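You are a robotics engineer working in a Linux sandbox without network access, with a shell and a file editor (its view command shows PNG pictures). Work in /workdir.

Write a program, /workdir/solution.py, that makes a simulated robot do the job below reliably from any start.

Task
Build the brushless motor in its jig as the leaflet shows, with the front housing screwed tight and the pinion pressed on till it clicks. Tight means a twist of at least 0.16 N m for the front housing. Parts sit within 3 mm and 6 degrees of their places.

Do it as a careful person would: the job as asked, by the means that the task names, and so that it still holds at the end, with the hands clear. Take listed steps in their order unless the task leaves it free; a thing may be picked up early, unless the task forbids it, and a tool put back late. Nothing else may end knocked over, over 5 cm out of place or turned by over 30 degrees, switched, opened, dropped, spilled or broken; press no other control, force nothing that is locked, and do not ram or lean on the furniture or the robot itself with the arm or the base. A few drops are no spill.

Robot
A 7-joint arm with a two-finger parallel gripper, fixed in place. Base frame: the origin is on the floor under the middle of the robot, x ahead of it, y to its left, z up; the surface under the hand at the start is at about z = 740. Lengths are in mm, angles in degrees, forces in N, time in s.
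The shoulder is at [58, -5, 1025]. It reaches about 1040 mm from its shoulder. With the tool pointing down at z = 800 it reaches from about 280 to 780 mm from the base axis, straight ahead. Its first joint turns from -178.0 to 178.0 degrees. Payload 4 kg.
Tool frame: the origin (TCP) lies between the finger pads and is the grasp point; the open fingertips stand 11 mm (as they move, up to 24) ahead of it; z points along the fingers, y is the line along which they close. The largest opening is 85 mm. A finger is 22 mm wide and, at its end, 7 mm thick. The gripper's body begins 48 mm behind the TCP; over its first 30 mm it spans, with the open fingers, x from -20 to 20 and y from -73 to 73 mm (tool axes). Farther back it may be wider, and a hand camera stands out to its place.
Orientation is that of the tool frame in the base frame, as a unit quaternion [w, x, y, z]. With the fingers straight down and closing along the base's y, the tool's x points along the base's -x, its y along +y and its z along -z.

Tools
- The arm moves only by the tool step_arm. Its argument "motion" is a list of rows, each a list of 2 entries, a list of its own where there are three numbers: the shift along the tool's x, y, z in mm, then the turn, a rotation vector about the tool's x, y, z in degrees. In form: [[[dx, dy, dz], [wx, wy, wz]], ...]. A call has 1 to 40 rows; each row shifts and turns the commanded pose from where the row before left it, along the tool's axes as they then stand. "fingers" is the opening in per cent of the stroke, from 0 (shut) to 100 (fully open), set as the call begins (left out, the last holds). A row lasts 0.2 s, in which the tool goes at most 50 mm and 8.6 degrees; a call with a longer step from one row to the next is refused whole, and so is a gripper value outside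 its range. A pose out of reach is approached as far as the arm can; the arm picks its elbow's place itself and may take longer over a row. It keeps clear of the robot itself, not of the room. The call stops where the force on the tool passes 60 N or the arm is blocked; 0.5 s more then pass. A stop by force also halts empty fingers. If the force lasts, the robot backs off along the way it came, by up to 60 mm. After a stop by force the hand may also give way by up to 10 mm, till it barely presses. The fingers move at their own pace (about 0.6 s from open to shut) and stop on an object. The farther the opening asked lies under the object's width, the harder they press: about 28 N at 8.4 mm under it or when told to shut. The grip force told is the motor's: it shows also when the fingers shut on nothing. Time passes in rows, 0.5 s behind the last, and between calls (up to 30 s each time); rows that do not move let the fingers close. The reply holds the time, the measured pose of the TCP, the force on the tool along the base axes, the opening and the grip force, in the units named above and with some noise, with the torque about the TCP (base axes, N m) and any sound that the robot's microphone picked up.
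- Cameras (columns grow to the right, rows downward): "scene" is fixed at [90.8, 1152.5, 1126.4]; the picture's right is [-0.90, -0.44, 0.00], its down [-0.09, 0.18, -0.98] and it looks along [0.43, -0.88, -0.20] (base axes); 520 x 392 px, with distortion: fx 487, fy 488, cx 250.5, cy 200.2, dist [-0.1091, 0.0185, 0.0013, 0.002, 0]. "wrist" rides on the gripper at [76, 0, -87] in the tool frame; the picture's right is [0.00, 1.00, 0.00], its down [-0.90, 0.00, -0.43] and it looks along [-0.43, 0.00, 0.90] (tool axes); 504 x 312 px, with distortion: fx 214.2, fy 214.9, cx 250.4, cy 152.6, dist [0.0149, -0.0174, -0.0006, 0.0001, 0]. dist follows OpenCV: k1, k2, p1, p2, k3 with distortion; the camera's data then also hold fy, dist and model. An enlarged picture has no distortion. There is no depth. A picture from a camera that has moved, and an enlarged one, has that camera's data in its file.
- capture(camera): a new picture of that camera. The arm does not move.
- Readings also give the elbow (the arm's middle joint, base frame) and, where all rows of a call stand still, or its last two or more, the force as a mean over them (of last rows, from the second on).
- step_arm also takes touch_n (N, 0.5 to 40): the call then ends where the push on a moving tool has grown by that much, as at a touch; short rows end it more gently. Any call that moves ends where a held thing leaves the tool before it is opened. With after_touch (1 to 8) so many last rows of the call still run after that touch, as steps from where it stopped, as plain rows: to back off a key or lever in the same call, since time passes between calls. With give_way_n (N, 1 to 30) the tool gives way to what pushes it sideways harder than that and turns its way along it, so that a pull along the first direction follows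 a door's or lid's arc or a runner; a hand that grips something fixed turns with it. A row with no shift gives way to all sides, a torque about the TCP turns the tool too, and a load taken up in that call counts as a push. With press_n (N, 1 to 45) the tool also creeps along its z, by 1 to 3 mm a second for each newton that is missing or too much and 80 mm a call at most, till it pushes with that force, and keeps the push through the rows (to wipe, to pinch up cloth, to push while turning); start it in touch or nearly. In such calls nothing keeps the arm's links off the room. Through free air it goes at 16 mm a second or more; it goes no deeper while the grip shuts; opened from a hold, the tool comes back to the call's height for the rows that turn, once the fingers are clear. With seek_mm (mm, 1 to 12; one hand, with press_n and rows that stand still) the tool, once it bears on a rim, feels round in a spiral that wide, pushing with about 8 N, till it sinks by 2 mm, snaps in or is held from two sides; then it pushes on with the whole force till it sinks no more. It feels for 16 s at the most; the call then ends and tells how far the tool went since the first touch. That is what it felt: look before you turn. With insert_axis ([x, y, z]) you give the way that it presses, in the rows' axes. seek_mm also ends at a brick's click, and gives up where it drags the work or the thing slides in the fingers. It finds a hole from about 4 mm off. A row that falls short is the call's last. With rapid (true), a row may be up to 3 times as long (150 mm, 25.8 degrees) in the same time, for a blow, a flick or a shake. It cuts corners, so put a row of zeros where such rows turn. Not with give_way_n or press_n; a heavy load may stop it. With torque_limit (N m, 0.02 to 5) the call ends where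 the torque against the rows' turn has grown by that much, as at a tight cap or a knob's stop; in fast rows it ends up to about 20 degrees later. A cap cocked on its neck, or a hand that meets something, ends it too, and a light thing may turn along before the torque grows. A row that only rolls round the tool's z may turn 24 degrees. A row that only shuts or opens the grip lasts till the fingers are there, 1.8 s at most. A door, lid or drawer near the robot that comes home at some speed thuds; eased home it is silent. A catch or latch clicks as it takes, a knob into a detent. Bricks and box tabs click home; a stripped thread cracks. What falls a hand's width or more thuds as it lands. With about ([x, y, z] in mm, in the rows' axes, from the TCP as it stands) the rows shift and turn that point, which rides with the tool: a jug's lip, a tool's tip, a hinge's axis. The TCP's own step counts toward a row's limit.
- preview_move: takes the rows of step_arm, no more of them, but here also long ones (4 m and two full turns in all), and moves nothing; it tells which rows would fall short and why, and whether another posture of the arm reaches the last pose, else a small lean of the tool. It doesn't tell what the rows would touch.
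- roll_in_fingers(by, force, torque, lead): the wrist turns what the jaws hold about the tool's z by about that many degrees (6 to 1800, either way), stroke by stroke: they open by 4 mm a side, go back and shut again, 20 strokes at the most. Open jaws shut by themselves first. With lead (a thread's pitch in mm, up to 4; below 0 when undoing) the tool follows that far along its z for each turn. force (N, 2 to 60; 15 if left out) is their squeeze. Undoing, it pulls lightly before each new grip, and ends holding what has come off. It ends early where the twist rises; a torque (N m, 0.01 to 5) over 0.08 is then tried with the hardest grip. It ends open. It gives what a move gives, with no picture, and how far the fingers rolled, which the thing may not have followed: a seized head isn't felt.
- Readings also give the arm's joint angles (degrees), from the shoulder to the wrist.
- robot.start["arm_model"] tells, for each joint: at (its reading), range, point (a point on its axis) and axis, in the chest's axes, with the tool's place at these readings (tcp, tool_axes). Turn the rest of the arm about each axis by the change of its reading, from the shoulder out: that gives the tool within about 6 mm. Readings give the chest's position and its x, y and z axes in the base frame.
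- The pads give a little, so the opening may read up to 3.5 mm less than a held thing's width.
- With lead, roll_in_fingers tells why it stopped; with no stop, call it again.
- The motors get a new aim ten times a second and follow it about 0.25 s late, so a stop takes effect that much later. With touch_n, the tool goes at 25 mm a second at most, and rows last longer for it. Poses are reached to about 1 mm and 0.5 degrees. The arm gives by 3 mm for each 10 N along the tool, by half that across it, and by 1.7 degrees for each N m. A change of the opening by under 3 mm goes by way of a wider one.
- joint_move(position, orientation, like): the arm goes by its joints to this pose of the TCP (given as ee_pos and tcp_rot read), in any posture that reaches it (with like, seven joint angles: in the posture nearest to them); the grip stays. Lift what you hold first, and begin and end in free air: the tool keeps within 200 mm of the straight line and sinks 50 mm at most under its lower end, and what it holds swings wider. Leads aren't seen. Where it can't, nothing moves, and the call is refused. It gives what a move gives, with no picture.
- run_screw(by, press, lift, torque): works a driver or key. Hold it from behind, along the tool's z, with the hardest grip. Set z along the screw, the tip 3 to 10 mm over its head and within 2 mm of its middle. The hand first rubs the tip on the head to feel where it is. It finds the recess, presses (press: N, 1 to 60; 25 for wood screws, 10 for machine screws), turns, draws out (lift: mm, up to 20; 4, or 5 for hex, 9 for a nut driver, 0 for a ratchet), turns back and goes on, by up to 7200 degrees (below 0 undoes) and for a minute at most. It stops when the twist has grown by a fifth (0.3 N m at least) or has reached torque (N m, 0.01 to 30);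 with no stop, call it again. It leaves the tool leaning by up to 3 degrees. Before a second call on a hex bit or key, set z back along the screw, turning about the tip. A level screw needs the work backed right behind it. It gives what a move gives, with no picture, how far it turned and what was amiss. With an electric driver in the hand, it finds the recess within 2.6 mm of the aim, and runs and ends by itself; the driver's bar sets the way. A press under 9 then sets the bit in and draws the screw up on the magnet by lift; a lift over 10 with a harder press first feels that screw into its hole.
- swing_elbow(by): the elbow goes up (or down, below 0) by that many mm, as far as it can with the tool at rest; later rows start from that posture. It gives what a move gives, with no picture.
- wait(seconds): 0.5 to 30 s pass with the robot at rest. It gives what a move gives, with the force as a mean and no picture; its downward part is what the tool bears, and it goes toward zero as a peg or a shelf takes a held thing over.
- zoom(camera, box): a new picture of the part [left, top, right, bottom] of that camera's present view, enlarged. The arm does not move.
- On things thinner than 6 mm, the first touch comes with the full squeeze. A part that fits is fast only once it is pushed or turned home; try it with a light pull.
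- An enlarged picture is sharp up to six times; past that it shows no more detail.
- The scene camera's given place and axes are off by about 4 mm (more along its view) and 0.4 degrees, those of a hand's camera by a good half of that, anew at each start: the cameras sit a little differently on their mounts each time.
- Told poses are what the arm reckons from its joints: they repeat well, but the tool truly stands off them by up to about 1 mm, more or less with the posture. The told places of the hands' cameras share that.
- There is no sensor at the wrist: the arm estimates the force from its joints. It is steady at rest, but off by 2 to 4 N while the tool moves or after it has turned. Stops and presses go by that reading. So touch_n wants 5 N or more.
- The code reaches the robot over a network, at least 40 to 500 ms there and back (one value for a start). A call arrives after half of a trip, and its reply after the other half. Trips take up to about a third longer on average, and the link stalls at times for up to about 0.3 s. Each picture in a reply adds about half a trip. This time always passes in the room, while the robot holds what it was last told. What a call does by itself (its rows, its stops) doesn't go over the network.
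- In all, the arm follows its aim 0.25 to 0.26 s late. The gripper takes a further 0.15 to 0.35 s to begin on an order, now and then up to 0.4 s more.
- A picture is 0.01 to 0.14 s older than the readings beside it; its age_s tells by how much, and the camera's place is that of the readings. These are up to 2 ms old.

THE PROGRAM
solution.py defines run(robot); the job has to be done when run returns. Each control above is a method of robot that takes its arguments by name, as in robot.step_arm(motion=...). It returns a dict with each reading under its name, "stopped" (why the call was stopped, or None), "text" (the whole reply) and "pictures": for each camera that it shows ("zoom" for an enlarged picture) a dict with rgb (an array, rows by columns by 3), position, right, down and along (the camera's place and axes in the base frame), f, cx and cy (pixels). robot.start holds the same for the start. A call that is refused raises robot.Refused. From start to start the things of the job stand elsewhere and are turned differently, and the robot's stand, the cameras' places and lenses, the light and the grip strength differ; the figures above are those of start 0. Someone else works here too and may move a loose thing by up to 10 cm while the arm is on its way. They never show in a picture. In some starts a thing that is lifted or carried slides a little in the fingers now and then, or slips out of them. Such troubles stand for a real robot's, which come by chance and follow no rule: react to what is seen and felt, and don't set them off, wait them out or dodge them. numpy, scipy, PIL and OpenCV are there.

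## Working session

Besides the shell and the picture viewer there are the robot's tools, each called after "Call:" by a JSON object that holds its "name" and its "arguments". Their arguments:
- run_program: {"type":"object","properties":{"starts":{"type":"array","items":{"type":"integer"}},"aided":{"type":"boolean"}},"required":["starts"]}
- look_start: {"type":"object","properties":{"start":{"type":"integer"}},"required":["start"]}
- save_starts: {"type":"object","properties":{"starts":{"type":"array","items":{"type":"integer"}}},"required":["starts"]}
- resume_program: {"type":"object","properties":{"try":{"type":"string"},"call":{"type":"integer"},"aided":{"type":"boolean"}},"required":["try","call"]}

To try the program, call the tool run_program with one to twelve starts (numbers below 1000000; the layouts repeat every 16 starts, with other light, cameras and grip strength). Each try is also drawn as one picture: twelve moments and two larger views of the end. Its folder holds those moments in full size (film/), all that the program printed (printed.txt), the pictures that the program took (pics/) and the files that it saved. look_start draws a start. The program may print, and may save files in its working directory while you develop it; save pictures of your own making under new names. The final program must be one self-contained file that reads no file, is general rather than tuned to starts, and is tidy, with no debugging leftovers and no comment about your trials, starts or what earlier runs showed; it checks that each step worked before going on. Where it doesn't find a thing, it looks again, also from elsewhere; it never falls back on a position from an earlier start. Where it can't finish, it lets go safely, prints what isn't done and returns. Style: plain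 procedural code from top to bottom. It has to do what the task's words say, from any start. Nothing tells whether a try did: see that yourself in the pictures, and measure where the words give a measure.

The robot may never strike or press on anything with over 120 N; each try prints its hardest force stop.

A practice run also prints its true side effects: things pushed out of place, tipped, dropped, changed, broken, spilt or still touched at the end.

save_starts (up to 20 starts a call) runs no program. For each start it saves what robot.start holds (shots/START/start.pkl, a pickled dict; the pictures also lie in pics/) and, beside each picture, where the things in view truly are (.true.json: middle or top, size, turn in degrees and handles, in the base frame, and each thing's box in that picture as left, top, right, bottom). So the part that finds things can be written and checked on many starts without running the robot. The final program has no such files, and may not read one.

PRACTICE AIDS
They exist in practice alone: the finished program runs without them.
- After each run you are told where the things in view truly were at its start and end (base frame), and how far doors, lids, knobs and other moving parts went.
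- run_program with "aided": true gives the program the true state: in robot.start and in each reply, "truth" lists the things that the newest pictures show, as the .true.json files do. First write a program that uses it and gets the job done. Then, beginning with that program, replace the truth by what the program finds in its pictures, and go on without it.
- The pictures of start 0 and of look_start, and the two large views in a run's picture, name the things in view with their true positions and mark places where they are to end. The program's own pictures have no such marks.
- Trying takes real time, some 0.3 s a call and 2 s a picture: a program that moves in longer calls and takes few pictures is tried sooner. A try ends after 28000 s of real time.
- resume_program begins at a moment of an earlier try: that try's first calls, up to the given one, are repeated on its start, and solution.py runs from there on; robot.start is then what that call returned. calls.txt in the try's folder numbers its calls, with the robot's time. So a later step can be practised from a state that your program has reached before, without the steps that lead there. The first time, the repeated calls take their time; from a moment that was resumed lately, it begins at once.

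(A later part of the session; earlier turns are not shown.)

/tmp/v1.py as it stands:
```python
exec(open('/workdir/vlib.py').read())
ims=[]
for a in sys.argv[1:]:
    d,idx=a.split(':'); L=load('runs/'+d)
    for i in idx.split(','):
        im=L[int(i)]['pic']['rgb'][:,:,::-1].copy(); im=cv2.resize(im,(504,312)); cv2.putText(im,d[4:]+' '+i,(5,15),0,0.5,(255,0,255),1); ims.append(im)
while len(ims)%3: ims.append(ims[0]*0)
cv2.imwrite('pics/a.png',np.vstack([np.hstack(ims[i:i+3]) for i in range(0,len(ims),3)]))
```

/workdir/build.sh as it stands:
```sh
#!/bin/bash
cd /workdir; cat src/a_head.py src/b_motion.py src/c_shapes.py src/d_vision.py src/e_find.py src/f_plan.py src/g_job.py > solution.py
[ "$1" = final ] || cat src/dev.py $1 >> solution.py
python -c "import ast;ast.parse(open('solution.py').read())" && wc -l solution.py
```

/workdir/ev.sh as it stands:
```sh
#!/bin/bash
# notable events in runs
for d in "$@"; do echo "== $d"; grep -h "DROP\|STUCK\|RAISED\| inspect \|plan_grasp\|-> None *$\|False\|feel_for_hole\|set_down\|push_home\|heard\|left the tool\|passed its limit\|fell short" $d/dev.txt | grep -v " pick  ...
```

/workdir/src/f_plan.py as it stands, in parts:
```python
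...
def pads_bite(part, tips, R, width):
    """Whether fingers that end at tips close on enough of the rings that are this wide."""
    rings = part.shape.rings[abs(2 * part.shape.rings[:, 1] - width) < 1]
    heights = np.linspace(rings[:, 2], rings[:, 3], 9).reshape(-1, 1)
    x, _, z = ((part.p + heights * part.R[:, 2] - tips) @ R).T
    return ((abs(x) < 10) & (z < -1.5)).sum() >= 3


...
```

```bash
cd /workdir && sed -i 's/(z < -1.5)).sum() >= 3/(z < -1)).sum() >= 2/' src/f_plan.py; export OMP_NUM_THREADS=1; (python /tmp/p1.py 0 > /tmp/o0.txt 2>&1 & python /tmp/p1.py 1 > /tmp/o1.txt 2>&1; wait); sort /tmp/o0.txt /tmp/o1.txt > /tmp/after.txt; diff <(sed 's/ [0-9]*s$//' /tmp/before.txt) <(sed 's/ [0-9]*s$//' /tmp/after.txt); for s in 214 216 217; do W=200 ./ev.sh runs/019_start$s | head -60; done
```

```text
15c15
< 114 disc 0/0 w16 o16 c6 | stat 30/30 w35 o16 c55 T0 | roto 0/0 w5 o16 c0 | fan 0/0 w30 o16 c2 | hous 0/0 w45 o16 c1 | sink 0/0 w58 o16 c5 | pini 0/0 w20 o16 c2
---
> 114 disc 0/0 w16 o16 c6 | stat -29/30 w35 o16 c55 T0 | roto 0/0 w5 o16 c0 | fan 0/0 w30 o16 c2 | hous 0/0 w45 o16 c1 | sink 0/0 w58 o16 c5 | pini 0/0 w20 o16 c2
== runs/019_start214
  87.7 insp <sensor disc [695.6, 253.6, 752.8] tilt 18.4 b1 s 0.65 err[0.6, -0.4, -0.2] t19 y177>
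  87.7    plan <grip w 16 slant 13 roll 30 open 32 cost 16>  
 111.6 DROP sensor disc t 0.30 height 38
 129.6 insp <sensor disc [670.4, 217.2, 748.3] tilt 0.0 b112 s 0.64 err[0.4, 0.2, 0.3] t0 y180>
 194.8 insp <stator [512.6, 302.9, 769.2] tilt 0.0 b104 s 0.68 err[0.6, -0.1, -0.8] t0 y57>
 225.5 DROP stator t 0.45 height 48
 240.7 insp None
 343.4 insp <stator [503.3, 205.7, 757.1] tilt 90.0 b19 s 0.70 err[0.3, -0.3, -0.9] t90 y109>
 343.4    plan <grip w 35 slant 15 roll -4 open 61 cost 159>  
 395.0 set_down  -> None  
 404.2 insp <stator [482.0, 180.2, 761.5] tilt 0.0 b141 s 0.62 err[0.0, 0.2, -0.5] t180 y80>
 459.6 insp <rotor [702.9, -20.0, 776.4] tilt 0.0 b145 s 0.67 err[-0.1, -0.0, -0.6] t0 y101>
 485.9 DROP rotor t 0.45 height 64
 499.5 insp None
 523.1 insp <rotor [660.8, 32.4, 776.5] tilt 0.0 b-169 s 0.62 err[-0.2, -0.6, -0.5] t0 y114>
 579.7 insp <cooling fan [533.3, -123.5, 761.3] tilt 0.0 b50 s 0.82 err[0.3, -0.5, 0.3] t0 y-82>
 608.1    #317 step_arm {'fingers': 44.82352941176471} [592.3, 110.2, 896.4] F [0.8, 0.2, -1.8] Mz -0.07 w 38.7 0.1 q [19, 63, 1, 38, 14, 108, -95] heard: thud
 609.6 DROP cooling fan t 0.87 height 128
 627.8 look_at_build cooling fan -> None  
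 652.8 insp <cooling fan [590.6, 120.0, 784.2] tilt 169.1 b155 s 0.40 err[21.6, 52.0, 22.2] t0 y-51>
 652.8    plan <grip w 30 slant 52 roll 32 open 56 cost 223>  
 694.1    #354 step_arm {'touch_n': 8} [571.4, 138.8, 824.9] F [-1.0, 6.0, 4.2] Mz -0.34 w 0.0 32.0 q [44, 49, 3, 107, 76, 51, 35] stopped in row 12: the held thing left the tool; the commanded pose i
 699.5 pick RAISED Again('the cooling fan slipped out of the fingers')
 820.0 find_jig RAISED Again('the hand was stopped on its way')
 820.0 check_jig RAISED Again('the hand was stopped on its way')
 935.6 find_jig RAISED Again('the hand was stopped on its way')
 935.6 check_jig RAISED Again('the hand was stopped on its way')
1051.1 find_jig RAISED Again('the hand was stopped on its way')
1051.1 check_jig RAISED Again('the hand was stopped on its way')
1167.9 find_jig RAISED Again('the hand was stopped on its way')
1167.9 check_jig RAISED Again('the hand was stopped on its way')
1282.8 find_jig RAISED Again('the hand was stopped on its way')
1282.8 check_jig RAISED Again('the hand was stopped on its way')
1399.0 find_jig RAISED Again('the hand was stopped on its way')
1399.0 check_jig RAISED Again('the hand was stopped on its way')
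1517.2 find_jig RAISED Again('the hand was stopped on its way')
1517.2 check_jig RAISED Again('the hand was stopped on its way')
1633.7 find_jig RAISED Again('the hand was stopped on its way')
1633.7 check_jig RAISED Again('the hand was stopped on its way')
1749.5 find_jig RAISED Again('the hand was stopped on its way')
1749.5 check_jig RAISED Again('the hand was stopped on its way')
1868.1 find_jig RAISED Again('the hand was stopped on its way')
1868.1 check_jig RAISED Again('the hand was stopped on its way')
1983.1 find_jig RAISED Again('the hand was stopped on its way')
1983.1 check_jig RAISED Again('the hand was stopped on its way')
2100.4 find_jig RAISED Again('the hand was stopped on its way')
2100.4 check_jig RAISED Again('the hand was stopped on its way')
2214.0 find_jig RAISED Again('the hand was stopped on its way')
2214.0 check_jig RAISED Again('the hand was stopped on its way')
2331.7 find_jig RAISED Again('the hand was stopped on its way')
2331.7 check_jig RAISED Again('the hand was stopped on its way')
2448.6 find_jig RAISED Again('the hand was stopped on its way')
2448.6 check_jig RAISED Again('the hand was stopped on its way')
2565.8 find_jig RAISED Again('the hand was stopped on its way')
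2565.8 check_jig RAISED Again('the hand was stopped on its way')
2684.9 find_jig RAISED Again('the hand was stopped on its way')
2684.9 check_jig RAISED Again('the hand was stopped on its way')
2800.4 find_jig RAISED Again('the hand was stopped on its way')
2800.4 check_jig RAISED Again('the hand was stopped on its way')
== runs/019_start216
  86.8 insp <sensor disc [545.0, 222.6, 747.5] tilt 0.0 b37 s 0.70 err[-1.0, 0.6, -0.5] t0 y-117>
 113.7 DROP sensor disc t 0.63 height 59
 125.9 look_at_build sensor disc -> None  
 129.4 insp None
 150.6 insp <sensor disc [600.6, 162.9, 766.0] tilt 0.0 b-155 s 0.66 err[-1.4, -0.1, 0.0] t0 y-134>
 198.5 insp <stator [465.8, 89.0, 761.5] tilt 0.0 b-163 s 0.64 err[-1.2, 1.0, -0.5] t0 y70>
 226.9 DROP stator t 0.79 height 62
 240.9 look_at_build stator -> None  
 244.7 insp None
 283.1 insp <stator [533.8, 139.4, 761.5] tilt 0.0 b163 s 0.65 err[-1.2, 0.4, -0.5] t180 y58>
 308.4    #164 joint_move  [549.0, 144.2, 867.0] F [-0.7, -0.7, -0.2] Mz 0.12 w 0.0 18.9 q [17, 37, 1, 88, -1, 54, -90] stopped: the held thing left the tool; the commanded pose is now the measured on
 311.4 aim_over_jig RAISED Again('the stator slipped out of the fingers')
 318.8 insp <stator [534.5, 139.4, 761.5] tilt 0.0 b159 s 0.64 err[-0.5, 0.4, -0.5] t180 y64>
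 366.8 insp <rotor [773.5, 191.5, 776.6] tilt 0.0 b-160 s 0.63 err[-0.5, 0.5, -0.4] t0 y179>
 366.8    plan <grip w 5 slant 10 roll -34 open 21 cost 8>  
 397.8 DROP rotor t 0.94 height 120
 409.9 look_at_build rotor -> None  
 445.5 insp <rotor [643.2, 122.5, 809.8] tilt 167.4 b150 s 0.42 err[-62.8, 11.5, 52.8] t75 y122>
 445.5    plan <grip w 19 slant 20 roll 90 open 45 cost 295>
 484.6 pick RAISED Again('the rotor is no longer where it was')
 493.8 look_at_build rotor -> None  
 497.3 insp <rotor [646.9, 117.4, 807.9] tilt 161.1 b-64 s 0.40 err[-59.1, 6.4, 50.9] t75 y122>
 497.3    plan <grip w 19 slant 19 roll 120 open 45 cost 292>
 542.0 pick RAISED Again("the fingers didn't close on the rotor")
 550.1 look_at_build rotor -> None  
 553.6 insp <rotor [646.0, 117.9, 808.5] tilt 163.8 b-69 s 0.39 err[-60.0, 6.9, 51.5] t75 y121>
 553.6    plan <grip w 19 slant 25 roll 108 open 45 cost 293>  
 577.4 pick RAISED Again('the rotor is no longer where it was')
 586.5 look_at_build rotor -> None  
 613.3 insp None
 640.3 insp <rotor [704.9, 112.3, 757.3] tilt 73.8 b152 s 0.64 err[-1.1, 1.3, 0.3] t75 y121>
 640.3    plan <grip w 19 slant 0 roll -7 open 35 cost 273>  
 681.8 set_down  -> None  
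 700.1 insp <rotor [529.2, 123.7, 749.8] tilt 90.0 b100 s 0.50 err[-0.8, 1.7, -0.2] t90 y11>
 700.1    plan <grip w 5 slant 28 roll -136 open 21 cost 42>  
 745.3 lower_to 43 -> False  
 762.5 feel_for_hole  -> None  
 782.0 insp <cooling fan [600.8, -152.8, 761.2] tilt 0.0 b-147 s 0.83 err[-0.2, 1.2, 0.2] t0 y-71>
 809.6    #437 step_arm {'fingers': 44.235294117647065} [635.8, 67.0, 877.1] F [-1.0, -0.7, -1.5] Mz 0.2 w 37.6 0.1 q [18, 36, -4, 100, 53, 36, -95] heard: thud
 810.8 DROP cooling fan t 0.72 height 109
 824.9 insp None
 850.7 insp <cooling fan [606.0, -43.9, 751.4] tilt 180.0 b80 s 0.76 err[-1.0, 1.1, -0.6] t180 y-130>
 850.7    plan <grip w 30 slant 46 roll -34 open 46 cost 248>  
 863.8 pick RAISED Again('the cooling fan is no longer where it was')
 878.2 insp <cooling fan [605.9, -44.1, 751.3] tilt 180.0 b104 s 0.75 err[-1.1, 0.9, -0.7] t180 y-130>
 878.2    plan <grip w 30 slant 46 roll -140 open 46 cost 273>
 902.8 pick RAISED Again("the fingers didn't close on the cooling fan")
 916.4 insp <cooling fan [605.5, -44.5, 751.1] tilt 180.0 b67 s 0.78 err[-0.5, 0.5, -0.9] t180 y-132>
 916.4    plan <grip w 30 slant 20 roll -93 open 46 cost 280>
 956.9 set_down  -> None  
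 979.1 insp <cooling fan [539.5, 33.4, 754.7] tilt 93.3 b-82 s 0.43 err[-0.5, 2.4, 0.7] t90 y6>
 979.1    plan <grip w 30 slant 39 roll -37 open 46 cost 63>  
1021.3 set_down  -> None  
1028.6 insp <cooling fan [535.3, 31.3, 744.3] tilt 0.0 b58 s 0.85 err[-0.7, 0.3, 0.3] t0 y78>
1076.6 insp <front housing [663.2, -52.0, 775.7] tilt 0.0 b118 s 0.75 err[-0.8, 1.0, -0.3] t0 y-71>
1102.4 DROP front housing t 0.30 height 71
1116.8 insp <front housing [658.7, -7.2, 775.9] tilt 0.0 b16 s 0.76 err[-1.3, 0.8, -0.1] t0 y-70>
1318.2 insp <heat sink [462.9, 336.1, 752.8] tilt 0.0 b3 s 0.83 err[-1.1, 0.1, -0.2] t0 y-91>
1347.8 DROP heat sink t 0.99 height 134
== runs/019_start217
  89.2 insp <sensor disc [691.9, 51.3, 748.3] tilt 0.0 b-164 s 0.71 err[0.9, 0.3, 0.3] t0 y-118>
 117.0 DROP sensor disc t 0.72 height 70
 130.0 look_at_build sensor disc -> None  
 133.4 insp <sensor disc [633.7, 93.8, 774.3] tilt 35.1 b-39 s 0.55 err[0.7, 0.8, 0.3] t36 y-116>
 133.4    plan <grip w 16 slant 31 roll -5 open 32 cost 19>  
 177.8 aim_over_jig RAISED Again('the sensor disc slipped out of the fingers')
 185.1 insp None
 206.3 insp <sensor disc [460.6, 90.9, 748.1] tilt 0.0 b-169 s 0.62 err[1.6, -0.1, 0.1] t0 y-30>
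 252.2 insp <stator [422.3, 89.9, 761.5] tilt 0.0 b-157 s 0.60 err[1.3, -0.1, -0.5] t0 y-128>
 289.9 DROP stator t 0.59 height 55
 304.8 look_at_build stator -> None  
 308.9 insp None
 360.3 insp <stator [473.7, 170.0, 757.1] tilt 90.0 b11 s 0.66 err[0.7, -0.0, -0.9] t90 y101>
 360.3    plan <grip w 35 slant 36 roll -6 open 51 cost 67>  
 407.6 set_down  -> None  
 415.5 insp <stator [484.7, 173.8, 761.5] tilt 0.0 b152 s 0.56 err[1.7, 0.8, -0.5] t180 y24>
 470.0 insp <rotor [649.1, -198.0, 776.5] tilt 0.0 b151 s 0.63 err[1.1, -0.0, -0.5] t0 y-59>
 506.6 DROP rotor t 1.00 height 88
 517.8 look_at_build rotor -> None  
 551.3 insp <rotor [594.5, 127.3, 817.6] tilt 131.9 b108 s 0.44 err[-7.5, 23.3, -23.4] t48 y-26>
 551.3    plan <grip w 19 slant 27 roll 63 open 45 cost 276>  
 559.1 pick RAISED Again('the rotor is no longer where it was')
 568.1 look_at_build rotor -> None  
 571.5 insp None
 646.8 look_at_build rotor -> None  
 650.4 insp None
 701.4 insp None
 710.3 look_at_build rotor -> None  
 737.2 insp <rotor [602.6, 103.7, 840.7] tilt 47.5 b-70 s 0.68 err[0.6, -0.3, -0.3] t48 y-26>
 737.2    plan <grip w 5 slant 38 roll -51 open 21 cost 19>  
 790.9 insp <cooling fan [546.2, -130.0, 761.6] tilt 0.0 b139 s 0.83 err[1.2, 0.0, 0.6] t0 y-90>
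 811.9 DROP cooling fan t 0.52 height 95
 824.7 insp <cooling fan [570.8, 2.9, 752.3] tilt 33.3 b91 s 0.76 err[0.8, -0.1, 1.3] t33 y-70>
 824.7    plan <grip w 30 slant 18 roll -119 open 46 cost 29>
 850.0 pick RAISED Again('the cooling fan is no longer where it was')
 861.8 insp None
 875.4 insp <cooling fan [492.8, 50.4, 744.5] tilt 0.0 b123 s 0.85 err[0.8, 0.4, 0.5] t0 y-35>
 922.0 insp <front housing [638.0, -54.6, 775.9] tilt 0.0 b118 s 0.69 err[1.0, 0.4, -0.1] t0 y-90>
 948.2 DROP front housing t 0.37 height 78
 960.7 insp None
1008.3 insp <front housing [626.4, 33.4, 773.5] tilt 58.0 b89 s 0.78 err[1.4, 0.4, -0.5] t58 y-73>
1008.3    plan <grip w 45 slant 0 roll 86 open 61 cost 55>
1057.2 set_down  -> None  
1065.1 insp <front housing [484.4, 175.9, 767.9] tilt 0.0 b144 s 0.68 err[1.4, 0.9, -0.1] t0 y107>
1267.7 insp <heat sink [653.1, 460.5, 753.1] tilt 0.0 b-150 s 0.74 err[1.1, 0.5, 0.1] t0 y-116>
1267.7    plan <grip w 58 slant 10 roll 34 open 74 cost 10>
1303.0 DROP heat sink t 1.00 height 124
1321.0 insp <pinion [644.2, -114.0, 755.3] tilt 0.0 b-112 s 0.83 err[1.2, -0.0, -0.7] t0 y33>
1345.0 DROP pinion t 0.29 height 69
1359.8 insp None
1396.4 insp <pinion [646.6, -52.4, 757.7] tilt 90.0 b-12 s 0.56 err[0.6, -0.4, -0.3] t90 y78>
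1396.4    plan <grip w 20 slant 15 roll -5 open 36 cost 89>  
1442.4 set_down  -> None  
1450.5 insp <pinion [490.2, 56.1, 747.7] tilt 0.0 b-174 s 0.81 err[1.2, 0.1, -0.3] t0 y-37>
1471.5    #805 step_arm {} [489.4, 57.0, 897.5] F [-0.9, 0.5, 0.3] Mz -0.03 w 0.0 22.2 q [9, 26, 2, 102, -1, 51, -88] stopped in row 5: the held thing left the tool; the commanded pose is now the meas
1475.4 aim_over_jig RAISED Again('the pinion slipped out of the fingers')
1483.3 insp None
1502.2 insp <pinion [454.5, 22.0, 748.1] tilt 180.0 b137 s 0.66 err[1.5, -0.0, 0.1] t180 y-61>
1502.2    plan <grip w 20 slant 38 roll -27 open 36 cost 257>  
```

```bash
cd /workdir && ./build.sh src/stress.py
```

```text
1801 solution.py
```

Call:
{"name": "run_program", "arguments": {"starts": [222,223,224,225,226,227,228,229,230,231,232,233], "aided": true}}

```text
start 222: the program ran to its end; ended at 1188 s after 710 calls; force stops 0; side effects: none; picture: runs/023_start222/film.png
truly, at the start (base frame, mm): sensor disc middle [608.0, 423.0, 748.0], turned -152.0 degrees; stator middle [559.0, 77.0, 762.0], turned 144.0 degrees; rotor middle [595.0, -59.0, 785.0], turned 146.0 degrees; cooling fan middle [634.0, -133.0, 761.0], turned -88.0 degrees; heat sink middle [547.0, 296.0, 753.0], turned -94.0 degrees; front housing middle [703.0, -25.0, 776.0], turned -44.0 degrees; brass pinion middle [703.0, -157.0, 756.0], turned -20.0 degrees
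truly, at the end (base frame, mm): heat sink middle [695.0, 121.0, 790.0], turned -104.0 degrees; front housing middle [695.0, 120.0, 812.0], turned -17.0 degrees; brass pinion middle [695.0, 120.0, 852.0], turned 11.0 degrees; motor jig middle [695.0, 120.0, 765.0], turned -90.0 degrees; rotor board middle [683.0, -92.0, 751.0], turned -88.0 degrees; stator board middle [729.0, 316.0, 744.0], turned -83.0 degrees; motor leaflet middle [961.0, 185.0, 873.0], turned -93.0 degrees
the sensor disc slipped out of the fingers; looking again
the sensor disc is in place
the stator slipped out of the fingers; looking again
the stator is in place
the rotor slipped out of the fingers; looking again
the rotor is in place
the cooling fan slipped out of the fingers; looking again
the cooling fan is in place
the front housing slipped out of the fingers; looking again
the front housing is in place
the heat sink slipped out of the fingers; looking again
the heat sink is in place
the pinion slipped out of the fingers; looking again
the pinion is in place

start 223: the program ran to its end; ended at 1646 s after 895 calls; force stops 0; side effects: none; picture: runs/023_start223/film.png
truly, at the start (base frame, mm): sensor disc middle [708.0, 233.0, 756.0], turned 91.0 degrees; stator middle [545.0, 69.0, 762.0], turned -173.0 degrees; rotor middle [608.0, -154.0, 785.0], turned 39.0 degrees; cooling fan middle [589.0, -279.0, 761.0], turned -90.0 degrees; heat sink middle [491.0, 215.0, 753.0], turned -138.0 degrees; front housing middle [672.0, -155.0, 776.0], turned -179.0 degrees; brass pinion middle [670.0, -306.0, 756.0], turned -23.0 degrees; stator board middle [661.0, 197.0, 744.0], turned -95.0 degrees
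truly, at the end (base frame, mm): heat sink middle [645.0, -29.0, 790.0], turned 179.0 degrees; front housing middle [645.0, -30.0, 812.0], turned 114.0 degrees; brass pinion middle [645.0, -30.0, 852.0], turned 41.0 degrees; motor jig middle [645.0, -30.0, 765.0], turned -90.0 degrees; stator board middle [661.0, 197.0, 744.0], turned -95.0 degrees; rotor board middle [639.0, -239.0, 751.0], turned -90.0 degrees; motor leaflet middle [902.0, -30.0, 873.0], turned -90.0 degrees
the sensor disc slipped out of the fingers; looking again
the sensor disc is in place
the stator slipped out of the fingers; looking again
the stator is in place
the rotor slipped out of the fingers; looking again
the rotor slipped out of the fingers; looking again
the rotor is in place
the cooling fan slipped out of the fingers; looking again
the cooling fan is in place
the front housing slipped out of the fingers; looking again
the front housing is in place
the heat sink slipped out of the fingers; looking again
the heat sink is in place
the pinion slipped out of the fingers; looking again
the pinion is in place

start 224: the program ran to its end; ended at 1420 s after 637 calls; force stops 0; side effects: none; picture: runs/023_start224/film.png
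truly, at the start (base frame, mm): sensor disc middle [802.0, 23.0, 748.0], turned 167.0 degrees; stator middle [608.0, 102.0, 762.0], turned 4.0 degrees; rotor middle [545.0, 179.0, 777.0], turned 105.0 degrees; cooling fan middle [626.0, -149.0, 761.0], turned -100.0 degrees; heat sink middle [610.0, 384.0, 761.0], turned 49.0 degrees; front housing middle [712.0, -103.0, 776.0], turned -96.0 degrees; brass pinion middle [699.0, -171.0, 756.0], turned -74.0 degrees; motor jig middle [695.0, 120.0, 765.0], turned -90.0 degrees
truly, at the end (base frame, mm): heat sink middle [695.0, 121.0, 790.0], turned 21.0 degrees; front housing middle [695.0, 120.0, 812.0], turned -15.0 degrees; brass pinion middle [695.0, 121.0, 852.0], turned -48.0 degrees; motor jig middle [695.0, 120.0, 765.0], turned -90.0 degrees; rotor board middle [682.0, -118.0, 751.0], turned -100.0 degrees; stator board middle [695.0, 330.0, 744.0], turned -90.0 degrees; motor leaflet middle [953.0, 146.0, 873.0], turned -85.0 degrees
the sensor disc slipped out of the fingers; looking again
the sensor disc is in place
the stator slipped out of the fingers; looking again
the stator is in place
the rotor slipped out of the fingers; looking again
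the rotor is in place
the cooling fan slipped out of the fingers; looking again
the cooling fan is in place
the front housing slipped out of the fingers; looking again
the front housing is in place
the heat sink slipped out of the fingers; looking again
the heat sink is in place
the pinion slipped out of the fingers; looking again
the pinion is in place

start 225: the program ran to its end; ended at 1610 s after 885 calls; force stops 0; side effects: none; picture: runs/023_start225/film.png
truly, at the start (base frame, mm): sensor disc middle [580.0, 360.0, 756.0], turned 16.0 degrees; stator middle [453.0, 334.0, 762.0], turned -130.0 degrees; rotor middle [499.0, 197.0, 777.0], turned -117.0 degrees; cooling fan middle [523.0, -55.0, 761.0], turned -90.0 degrees; heat sink middle [665.0, 396.0, 761.0], turned 78.0 degrees; front housing middle [606.0, 6.0, 776.0], turned -4.0 degrees; brass pinion middle [608.0, -63.0, 756.0], turned -90.0 degrees; motor jig middle [595.0, 170.0, 765.0], turned -90.0 degrees; stator board middle [595.0, 380.0, 744.0], turned -90.0 degrees; rotor board middle [573.0, -15.0, 751.0], turned -90.0 degrees; motor leaflet middle [847.0, 153.0, 873.0], turned -95.0 degrees
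truly, at the end (base frame, mm): heat sink middle [599.0, 169.0, 790.0], turned 52.0 degrees; front housing middle [598.0, 170.0, 812.0], turned 6.0 degrees; brass pinion middle [598.0, 170.0, 852.0], turned -13.0 degrees; motor jig middle [598.0, 170.0, 765.0], turned -87.0 degrees; rotor board middle [573.0, -15.0, 751.0], turned -90.0 degrees; stator board middle [595.0, 380.0, 744.0], turned -90.0 degrees; motor leaflet middle [847.0, 153.0, 873.0], turned -95.0 degrees
the sensor disc slipped out of the fingers; looking again
the sensor disc is in place
the stator slipped out of the fingers; looking again
the stator is in place
the rotor slipped out of the fingers; looking again
the rotor is in place
the cooling fan slipped out of the fingers; looking again
the cooling fan is in place
the front housing slipped out of the fingers; looking again
the front housing slipped out of the fingers; looking again
the front housing is in place
the heat sink slipped out of the fingers; looking again
the heat sink is in place
the pinion slipped out of the fingers; looking again
the pinion is in place

start 226: the program ran to its end; ended at 1356 s after 781 calls; force stops 0; side effects: none; picture: runs/023_start226/film.png
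truly, at the start (base frame, mm): sensor disc middle [748.0, 184.0, 748.0], turned -156.0 degrees; stator middle [707.0, 536.0, 762.0], turned 18.0 degrees; rotor middle [504.0, -23.0, 777.0], turned -143.0 degrees; cooling fan middle [595.0, -80.0, 761.0], turned -90.0 degrees; heat sink middle [634.0, 421.0, 761.0], turned -131.0 degrees; front housing middle [682.0, 40.0, 776.0], turned 165.0 degrees; brass pinion middle [677.0, -58.0, 756.0], turned 41.0 degrees; motor jig middle [645.0, 170.0, 765.0], turned -90.0 degrees; stator board middle [645.0, 380.0, 744.0], turned -90.0 degrees; rotor board middle [645.0, -40.0, 751.0], turned -90.0 degrees
truly, at the end (base frame, mm): heat sink middle [645.0, 170.0, 790.0], turned 130.0 degrees; front housing middle [645.0, 170.0, 812.0], turned 147.0 degrees; brass pinion middle [645.0, 170.0, 852.0], turned 54.0 degrees; motor jig middle [645.0, 170.0, 765.0], turned -90.0 degrees; rotor board middle [645.0, -40.0, 751.0], turned -90.0 degrees; stator board middle [645.0, 380.0, 744.0], turned -90.0 degrees; motor leaflet middle [915.0, 142.0, 873.0], turned -88.0 degrees
the sensor disc slipped out of the fingers; looking again
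the sensor disc is in place
the stator slipped out of the fingers; looking again
the stator is in place
the rotor slipped out of the fingers; looking again
the rotor is in place
the cooling fan slipped out of the fingers; looking again
the cooling fan is in place
the front housing slipped out of the fingers; looking again
the front housing is in place
the heat sink slipped out of the fingers; looking again
the heat sink is in place
the pinion slipped out of the fingers; looking again
the pinion is in place

start 227: the program ran to its end; ended at 2195 s after 1164 calls; force stops 0; side effects: none; picture: runs/023_start227/film.png
truly, at the start (base frame, mm): sensor disc middle [633.0, 367.0, 756.0], turned -112.0 degrees; stator middle [431.0, 241.0, 762.0], turned 73.0 degrees; rotor middle [444.0, -139.0, 750.0], turned 99.0 degrees; cooling fan middle [552.0, -217.0, 761.0], turned -79.0 degrees; heat sink middle [554.0, 237.0, 761.0], turned -73.0 degrees; front housing middle [628.0, -126.0, 776.0], turned -79.0 degrees; brass pinion middle [619.0, -187.0, 756.0], turned 161.0 degrees; motor jig middle [595.0, 70.0, 765.0], turned -90.0 degrees; stator board middle [595.0, 280.0, 744.0], turned -90.0 degrees; motor leaflet middle [850.0, 72.0, 873.0], turned -88.0 degrees; rotor board middle [593.0, -168.0, 751.0], turned -79.0 degrees
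truly, at the end (base frame, mm): heat sink middle [598.0, 85.0, 841.0], turned -130.0 degrees; front housing middle [595.0, 70.0, 812.0], turned -53.0 degrees; brass pinion middle [489.0, -27.0, 748.0], turned 131.0 degrees; motor jig middle [595.0, 70.0, 765.0], turned -90.0 degrees; rotor board middle [593.0, -168.0, 751.0], turned -79.0 degrees; motor leaflet middle [850.0, 72.0, 873.0], turned -88.0 degrees; stator board middle [596.0, 282.0, 744.0], turned -90.0 degrees
the sensor disc slipped out of the fingers; looking again
the sensor disc is in place
the stator slipped out of the fingers; looking again
the stator is in place
the rotor slipped out of the fingers; looking again
the rotor slipped out of the fingers; looking again
the rotor is in place
the cooling fan slipped out of the fingers; looking again
the cooling fan is in place
the front housing slipped out of the fingers; looking again
the front housing is in place
the heat sink slipped out of the fingers; looking again
STUCK the heat sink is nowhere to be seen
the pinion slipped out of the fingers; looking again
recovered pinion
aborted. Not done: heat sink, pinion

start 228: the program ran to its end; ended at 1270 s after 721 calls; force stops 0; side effects: none; picture: runs/023_start228/film.png
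truly, at the start (base frame, mm): sensor disc middle [699.0, 244.0, 748.0], turned 40.0 degrees; stator middle [686.0, 464.0, 770.0], turned -103.0 degrees; rotor middle [452.0, 360.0, 777.0], turned 95.0 degrees; cooling fan middle [547.0, -53.0, 761.0], turned -87.0 degrees; heat sink middle [347.0, 376.0, 753.0], turned 59.0 degrees; front housing middle [637.0, 43.0, 776.0], turned -105.0 degrees; brass pinion middle [632.0, -56.0, 756.0], turned -87.0 degrees; motor jig middle [595.0, 220.0, 765.0], turned -90.0 degrees; stator board middle [612.0, 437.0, 744.0], turned -88.0 degrees; rotor board middle [594.0, -10.0, 751.0], turned -87.0 degrees; motor leaflet middle [858.0, 237.0, 873.0], turned -89.0 degrees
truly, at the end (base frame, mm): sensor disc middle [654.0, 218.0, 759.0], turned 51.0 degrees; stator middle [487.0, 283.0, 762.0], turned -112.0 degrees; rotor middle [483.0, 163.0, 750.0], turned -159.0 degrees; cooling fan middle [395.0, 226.0, 744.0], turned 74.0 degrees; heat sink middle [432.0, 464.0, 753.0], turned -4.0 degrees; front housing middle [447.0, -103.0, 768.0], turned -109.0 degrees; brass pinion middle [452.0, 105.0, 748.0], turned -60.0 degrees; motor jig middle [595.0, 220.0, 765.0], turned -90.0 degrees; rotor board middle [595.0, -10.0, 751.0], turned -87.0 degrees; stator board middle [612.0, 437.0, 744.0], turned -88.0 degrees
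the sensor disc slipped out of the fingers; looking again
STUCK the sensor disc is nowhere to be seen
the stator slipped out of the fingers; looking again
recovered stator
the rotor slipped out of the fingers; looking again
there was no room to grip the rotor; looking again
there was no room to grip the rotor; looking again
recovered rotor
the cooling fan slipped out of the fingers; looking again
recovered cooling fan
the front housing slipped out of the fingers; looking again
recovered front housing
the heat sink slipped out of the fingers; looking again
recovered heat sink
the pinion slipped out of the fingers; looking again
recovered pinion
aborted. Not done: sensor disc, stator, rotor, cooling fan, front housing, heat sink, pinion

start 229: the program ran to its end; ended at 2001 s after 1138 calls; force stops 0; side effects: none; picture: runs/023_start229/film.png
truly, at the start (base frame, mm): sensor disc middle [704.0, 176.0, 756.0], turned 4.0 degrees; stator middle [622.0, 169.0, 770.0], turned 49.0 degrees; rotor middle [666.0, -398.0, 777.0], turned 32.0 degrees; cooling fan middle [545.0, -330.0, 761.0], turned -90.0 degrees; heat sink middle [716.0, -13.0, 753.0], turned 174.0 degrees; front housing middle [637.0, -255.0, 776.0], turned -90.0 degrees; brass pinion middle [639.0, -319.0, 756.0], turned -151.0 degrees; stator board middle [627.0, 129.0, 744.0], turned -87.0 degrees
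truly, at the end (base frame, mm): rotor middle [595.0, -79.0, 821.0], turned 156.0 degrees; heat sink middle [659.0, -73.0, 765.0], turned -158.0 degrees; front housing middle [595.0, -80.0, 812.0], turned 145.0 degrees; brass pinion middle [484.0, -139.0, 748.0], turned -149.0 degrees; motor jig middle [595.0, -80.0, 765.0], turned -90.0 degrees; rotor board middle [595.0, -290.0, 751.0], turned -90.0 degrees; stator board middle [627.0, 129.0, 744.0], turned -87.0 degrees; motor leaflet middle [863.0, -84.0, 873.0], turned -90.0 degrees
the sensor disc slipped out of the fingers; looking again
the sensor disc is in place
the stator slipped out of the fingers; looking again
the stator slipped out of the fingers; looking again
the stator is in place
the rotor slipped out of the fingers; looking again
there was no room to grip the rotor; looking again
the rotor slipped out of the fingers; looking again
the rotor slipped out of the fingers; looking again
the rotor slipped out of the fingers; looking again
the rotor is in place
the cooling fan slipped out of the fingers; looking again
the cooling fan is in place
the front housing slipped out of the fingers; looking again
the front housing is in place
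the heat sink slipped out of the fingers; looking again
STUCK the heat sink is nowhere to be seen
the pinion slipped out of the fingers; looking again
recovered pinion
aborted. Not done: heat sink, pinion

start 230: the program ran to its end; ended at 1600 s after 784 calls; force stops 0; side effects: none; picture: runs/023_start230/film.png
truly, at the start (base frame, mm): sensor disc middle [695.0, 254.0, 753.0], turned 177.0 degrees; stator middle [512.0, 303.0, 770.0], turned 57.0 degrees; rotor middle [703.0, -20.0, 777.0], turned 101.0 degrees; cooling fan middle [533.0, -123.0, 761.0], turned -82.0 degrees; heat sink middle [444.0, 447.0, 753.0], turned 51.0 degrees; front housing middle [613.0, -35.0, 776.0], turned -82.0 degrees; brass pinion middle [615.0, -86.0, 756.0], turned 81.0 degrees; stator board middle [595.0, 330.0, 744.0], turned -90.0 degrees
truly, at the end (base frame, mm): heat sink middle [595.0, 120.0, 790.0], turned 23.0 degrees; front housing middle [595.0, 120.0, 812.0], turned -68.0 degrees; brass pinion middle [595.0, 120.0, 852.0], turned -163.0 degrees; motor jig middle [595.0, 120.0, 765.0], turned -90.0 degrees; rotor board middle [577.0, -76.0, 751.0], turned -81.0 degrees; stator board middle [595.0, 330.0, 744.0], turned -90.0 degrees; motor leaflet middle [848.0, 205.0, 873.0], turned -88.0 degrees
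the sensor disc slipped out of the fingers; looking again
the sensor disc is in place
the stator slipped out of the fingers; looking again
the stator is in place
the rotor slipped out of the fingers; looking again
the rotor is in place
the cooling fan slipped out of the fingers; looking again
the cooling fan is in place
the front housing slipped out of the fingers; looking again
the front housing is in place
the heat sink slipped out of the fingers; looking again
the heat sink is in place
the pinion slipped out of the fingers; looking again
the pinion is in place

start 231: the program ran to its end; ended at 1438 s after 753 calls; force stops 0; side effects: none; picture: runs/023_start231/film.png
truly, at the start (base frame, mm): sensor disc middle [440.0, 309.0, 748.0], turned 70.0 degrees; stator middle [426.0, 217.0, 762.0], turned -1.0 degrees; rotor middle [493.0, -239.0, 785.0], turned 44.0 degrees; cooling fan middle [524.0, -190.0, 761.0], turned -89.0 degrees; heat sink middle [698.0, 8.0, 753.0], turned 86.0 degrees; front housing middle [635.0, -86.0, 776.0], turned -177.0 degrees; brass pinion middle [609.0, -196.0, 756.0], turned -89.0 degrees; rotor board middle [574.0, -149.0, 751.0], turned -89.0 degrees; motor jig middle [595.0, 70.0, 765.0], turned -90.0 degrees; motor leaflet middle [859.0, 7.0, 873.0], turned -91.0 degrees
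truly, at the end (base frame, mm): heat sink middle [595.0, 70.0, 790.0], turned 75.0 degrees; front housing middle [595.0, 70.0, 812.0], turned -141.0 degrees; brass pinion middle [595.0, 70.0, 852.0], turned -83.0 degrees; motor jig middle [595.0, 70.0, 765.0], turned -90.0 degrees; rotor board middle [574.0, -149.0, 751.0], turned -89.0 degrees; stator board middle [627.0, 274.0, 744.0], turned -83.0 degrees; motor leaflet middle [859.0, 7.0, 873.0], turned -91.0 degrees
the sensor disc slipped out of the fingers; looking again
the sensor disc is in place
the stator slipped out of the fingers; looking again
the stator is in place
the rotor slipped out of the fingers; looking again
the rotor is in place
the cooling fan slipped out of the fingers; looking again
the cooling fan is in place
the front housing slipped out of the fingers; looking again
the front housing is in place
the heat sink slipped out of the fingers; looking again
the heat sink is in place
the pinion slipped out of the fingers; looking again
the pinion is in place

start 232: the program ran to its end; ended at 1224 s after 688 calls; force stops 0; side effects: none; picture: runs/023_start232/film.png
truly, at the start (base frame, mm): sensor disc middle [546.0, 222.0, 748.0], turned -117.0 degrees; stator middle [467.0, 89.0, 762.0], turned 70.0 degrees; rotor middle [774.0, 191.0, 777.0], turned 179.0 degrees; cooling fan middle [601.0, -154.0, 761.0], turned -71.0 degrees; heat sink middle [464.0, 336.0, 753.0], turned -91.0 degrees; front housing middle [664.0, -53.0, 776.0], turned -71.0 degrees; brass pinion middle [684.0, -133.0, 756.0], turned -71.0 degrees; stator board middle [653.0, 322.0, 744.0], turned -84.0 degrees; motor jig middle [645.0, 120.0, 765.0], turned -90.0 degrees
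truly, at the end (base frame, mm): heat sink middle [645.0, 121.0, 790.0], turned -113.0 degrees; front housing middle [645.0, 120.0, 812.0], turned -44.0 degrees; brass pinion middle [645.0, 120.0, 852.0], turned -49.0 degrees; motor jig middle [645.0, 120.0, 765.0], turned -90.0 degrees; rotor board middle [636.0, -100.0, 751.0], turned -71.0 degrees; stator board middle [653.0, 322.0, 744.0], turned -84.0 degrees; motor leaflet middle [915.0, 188.0, 873.0], turned -89.0 degrees
the sensor disc slipped out of the fingers; looking again
the sensor disc is in place
the stator is no longer where it was; looking again
the stator slipped out of the fingers; looking again
the stator is in place
the rotor slipped out of the fingers; looking again
the rotor is in place
the cooling fan slipped out of the fingers; looking again
the cooling fan is in place
the front housing slipped out of the fingers; looking again
the front housing is in place
the heat sink slipped out of the fingers; looking again
the heat sink is in place
the pinion slipped out of the fingers; looking again
the pinion is in place

start 233: the program ran to its end; ended at 1478 s after 766 calls; force stops 0; side effects: none; picture: runs/023_start233/film.png
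truly, at the start (base frame, mm): sensor disc middle [691.0, 51.0, 748.0], turned -118.0 degrees; stator middle [421.0, 90.0, 762.0], turned -128.0 degrees; rotor middle [648.0, -198.0, 777.0], turned -59.0 degrees; cooling fan middle [545.0, -130.0, 761.0], turned -90.0 degrees; heat sink middle [652.0, 460.0, 753.0], turned -116.0 degrees; front housing middle [637.0, -55.0, 776.0], turned -90.0 degrees; brass pinion middle [643.0, -114.0, 756.0], turned 33.0 degrees; rotor board middle [595.0, -90.0, 751.0], turned -90.0 degrees; motor jig middle [595.0, 120.0, 765.0], turned -90.0 degrees
truly, at the end (base frame, mm): heat sink middle [595.0, 120.0, 790.0], turned -168.0 degrees; front housing middle [595.0, 120.0, 812.0], turned -71.0 degrees; brass pinion middle [595.0, 121.0, 852.0], turned 49.0 degrees; motor jig middle [595.0, 120.0, 765.0], turned -90.0 degrees; rotor board middle [595.0, -90.0, 751.0], turned -90.0 degrees; stator board middle [617.0, 342.0, 744.0], turned -99.0 degrees; motor leaflet middle [846.0, 101.0, 873.0], turned -91.0 degrees
the sensor disc slipped out of the fingers; looking again
the sensor disc is in place
the stator slipped out of the fingers; looking again
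the stator is in place
the rotor slipped out of the fingers; looking again
there was no room to grip the rotor; looking again
there was no room to grip the rotor; looking again
there was no room to grip the rotor; looking again
the rotor is in place
the cooling fan slipped out of the fingers; looking again
the cooling fan is in place
the front housing slipped out of the fingers; looking again
the front housing is in place
the heat sink slipped out of the fingers; looking again
the heat sink slipped out of the fingers; looking again
the heat sink is in place
the pinion slipped out of the fingers; looking again
the pinion is in place
```

```bash
cd /workdir; for s in 227:"heat sink" 228:"sensor disc" 229:"heat sink"; do n=${s%%:*}; p=${s#*:}; echo == $n; awk "/DROP $p/{f=1} f{print} /STUCK/{if(f)exit}" runs/023_start$n/dev.txt | grep -v "step_arm" | cut -c1-250 | awk '/zoom/{printf "%s ", $NF; next}{print}' | head -40; done
```

```text
== 227
1685.8 DROP heat sink t 0.87 height 131
1691.6 insert RAISED Again('the heat sink slipped out of the fingers')
207 1696.0 build_near [594.5, 69.1, 740.1] -> False  
208 209 210 1713.3 find_jig 11.38 -> [None,None]  
1713.3 check_jig  -> None  
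211 212 1720.1 look_at_build heat sink -> None  
213 214 1724.2 inspect heat sink -> None (28.3s) 
1724.2 inspect_on_jig heat sink -> None (29.0s) 
215 1754.6 candidates heat sink -> []  
216 217 1760.6 candidates heat sink -> [<heat sink [602.4, 126.3, 774.7] tilt 90.6 b1 s 0.43 err[12.4, 41.3, -67.3] t46 y-102>]  
218 219 1767.0 inspect heat sink -> None (10.8s) 
220 221 222 223 224 225 226 227 228 1813.0 candidates heat sink -> [<heat sink [577.0, 137.1, 775.7] tilt 93.2 b25 s 0.47 err[-13.0, 52.1, -66.3] t46 y-102>] (2.4s) 
229 230 1824.9 inspect heat sink -> None (6.4s) 
231 232 233 234 235 236 237 1861.2 candidates heat sink -> [<heat sink [608.4, 104.4, 776.0] tilt 90.3 b-179 s 0.30 err[18.4, 19.4, -66.0] t46 y-102>] (1.6s) 
238 239 1872.3 look_at_build heat sink -> None  
240 241 1877.0 inspect heat sink -> None (14.6s) 
1877.0 inspect_on_jig heat sink -> None (15.6s) 
242 243 1895.3 look_at_build heat sink -> None  
244 245 1899.7 inspect heat sink -> None (30.1s) 
1899.7 inspect_on_jig heat sink -> None (30.9s) 
1899.7 locate RAISED Stuck('the heat sink is nowhere to be seen')
1899.7 STUCK the heat sink is nowhere to be seen
== 228
 124.5 DROP sensor disc t 0.75 height 67
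 129.4 insert RAISED Again('the sensor disc slipped out of the fingers')
15  133.0 build_near [595.3, 220.3, 740.0] -> True  
 133.0 check_jig  -> None  
16 17  137.3 look_at_build sensor disc -> None  
18 19  140.9 inspect sensor disc -> None (9.3s) 
 140.9 inspect_on_jig sensor disc -> None (10.0s) 
20  160.8 candidates sensor disc -> []  
21 22  167.9 candidates sensor disc -> [<sensor disc [645.2, 214.5, 756.6] tilt 126.3 b-175 s 0.33 err[-8.8, -3.5, -2.4] t59 y51>]  
23 24 25 26 27 28 29 30 31  202.5 candidates sensor disc -> [<sensor disc [655.6, 217.1, 756.6] tilt 124.2 b4 s 0.45 err[1.6, -0.9, -2.4] t59 y51>] (2.7s) 
32 33  214.9 inspect sensor disc -> None (5.6s) 
34 35 36 37 38 39 40  252.8 candidates sensor disc -> [<sensor disc [639.2, 215.5, 757.0] tilt 124.5 b180 s 0.35 err[-14.8, -2.5, -2.0] t59 y51>] (1.5s) 
41 42  264.2 look_at_build sensor disc -> None  
43 44  268.2 inspect sensor disc -> None (7.5s) 
 268.2 inspect_on_jig sensor disc -> None (8.1s) 
45 46  279.0 look_at_build sensor disc -> None  
47 48  282.5 inspect sensor disc -> None (6.1s) 
 282.5 inspect_on_jig sensor disc -> None (6.5s) 
 282.5 locate RAISED Stuck('the sensor disc is nowhere to be seen')
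 282.5 STUCK the sensor disc is nowhere to be seen
== 229
1733.9 DROP heat sink t 0.47 height 94
1739.2 insert RAISED Again('the heat sink slipped out of the fingers')
219 1743.5 build_near [594.2, -79.6, 740.2] -> True  
1743.5 check_jig  -> None  
220 221 1753.0 inspect heat sink -> None (11.9s) 
222 1773.2 candidates heat sink -> []  
223 224 1780.2 candidates heat sink -> []  
225 226 227 228 229 230 231 232 233 1816.7 candidates heat sink -> [<heat sink [664.8, -72.7, 774.4] tilt 89.6 b1 s 0.51 err[5.8, 0.3, 9.4] t28 y-158>] (2.4s) 
234 235 1831.9 inspect heat sink -> None (9.4s) 
236 237 238 239 240 241 242 1871.8 candidates heat sink -> [] (1.6s) 
243 244 1882.2 look_at_build heat sink -> None  
245 246 1886.1 inspect heat sink -> None (17.9s) 
1886.1 inspect_on_jig heat sink -> None (18.6s) 
1886.1 locate RAISED Stuck('the heat sink is nowhere to be seen')
1886.1 STUCK the heat sink is nowhere to be seen
```

```bash
cd /workdir && rm -f pics/a.png && OMP_NUM_THREADS=1 python /tmp/v1.py 023_start227:213,214,244 023_start228:18,32,33 023_start229:220,234,235
```

```text
(no output)
```

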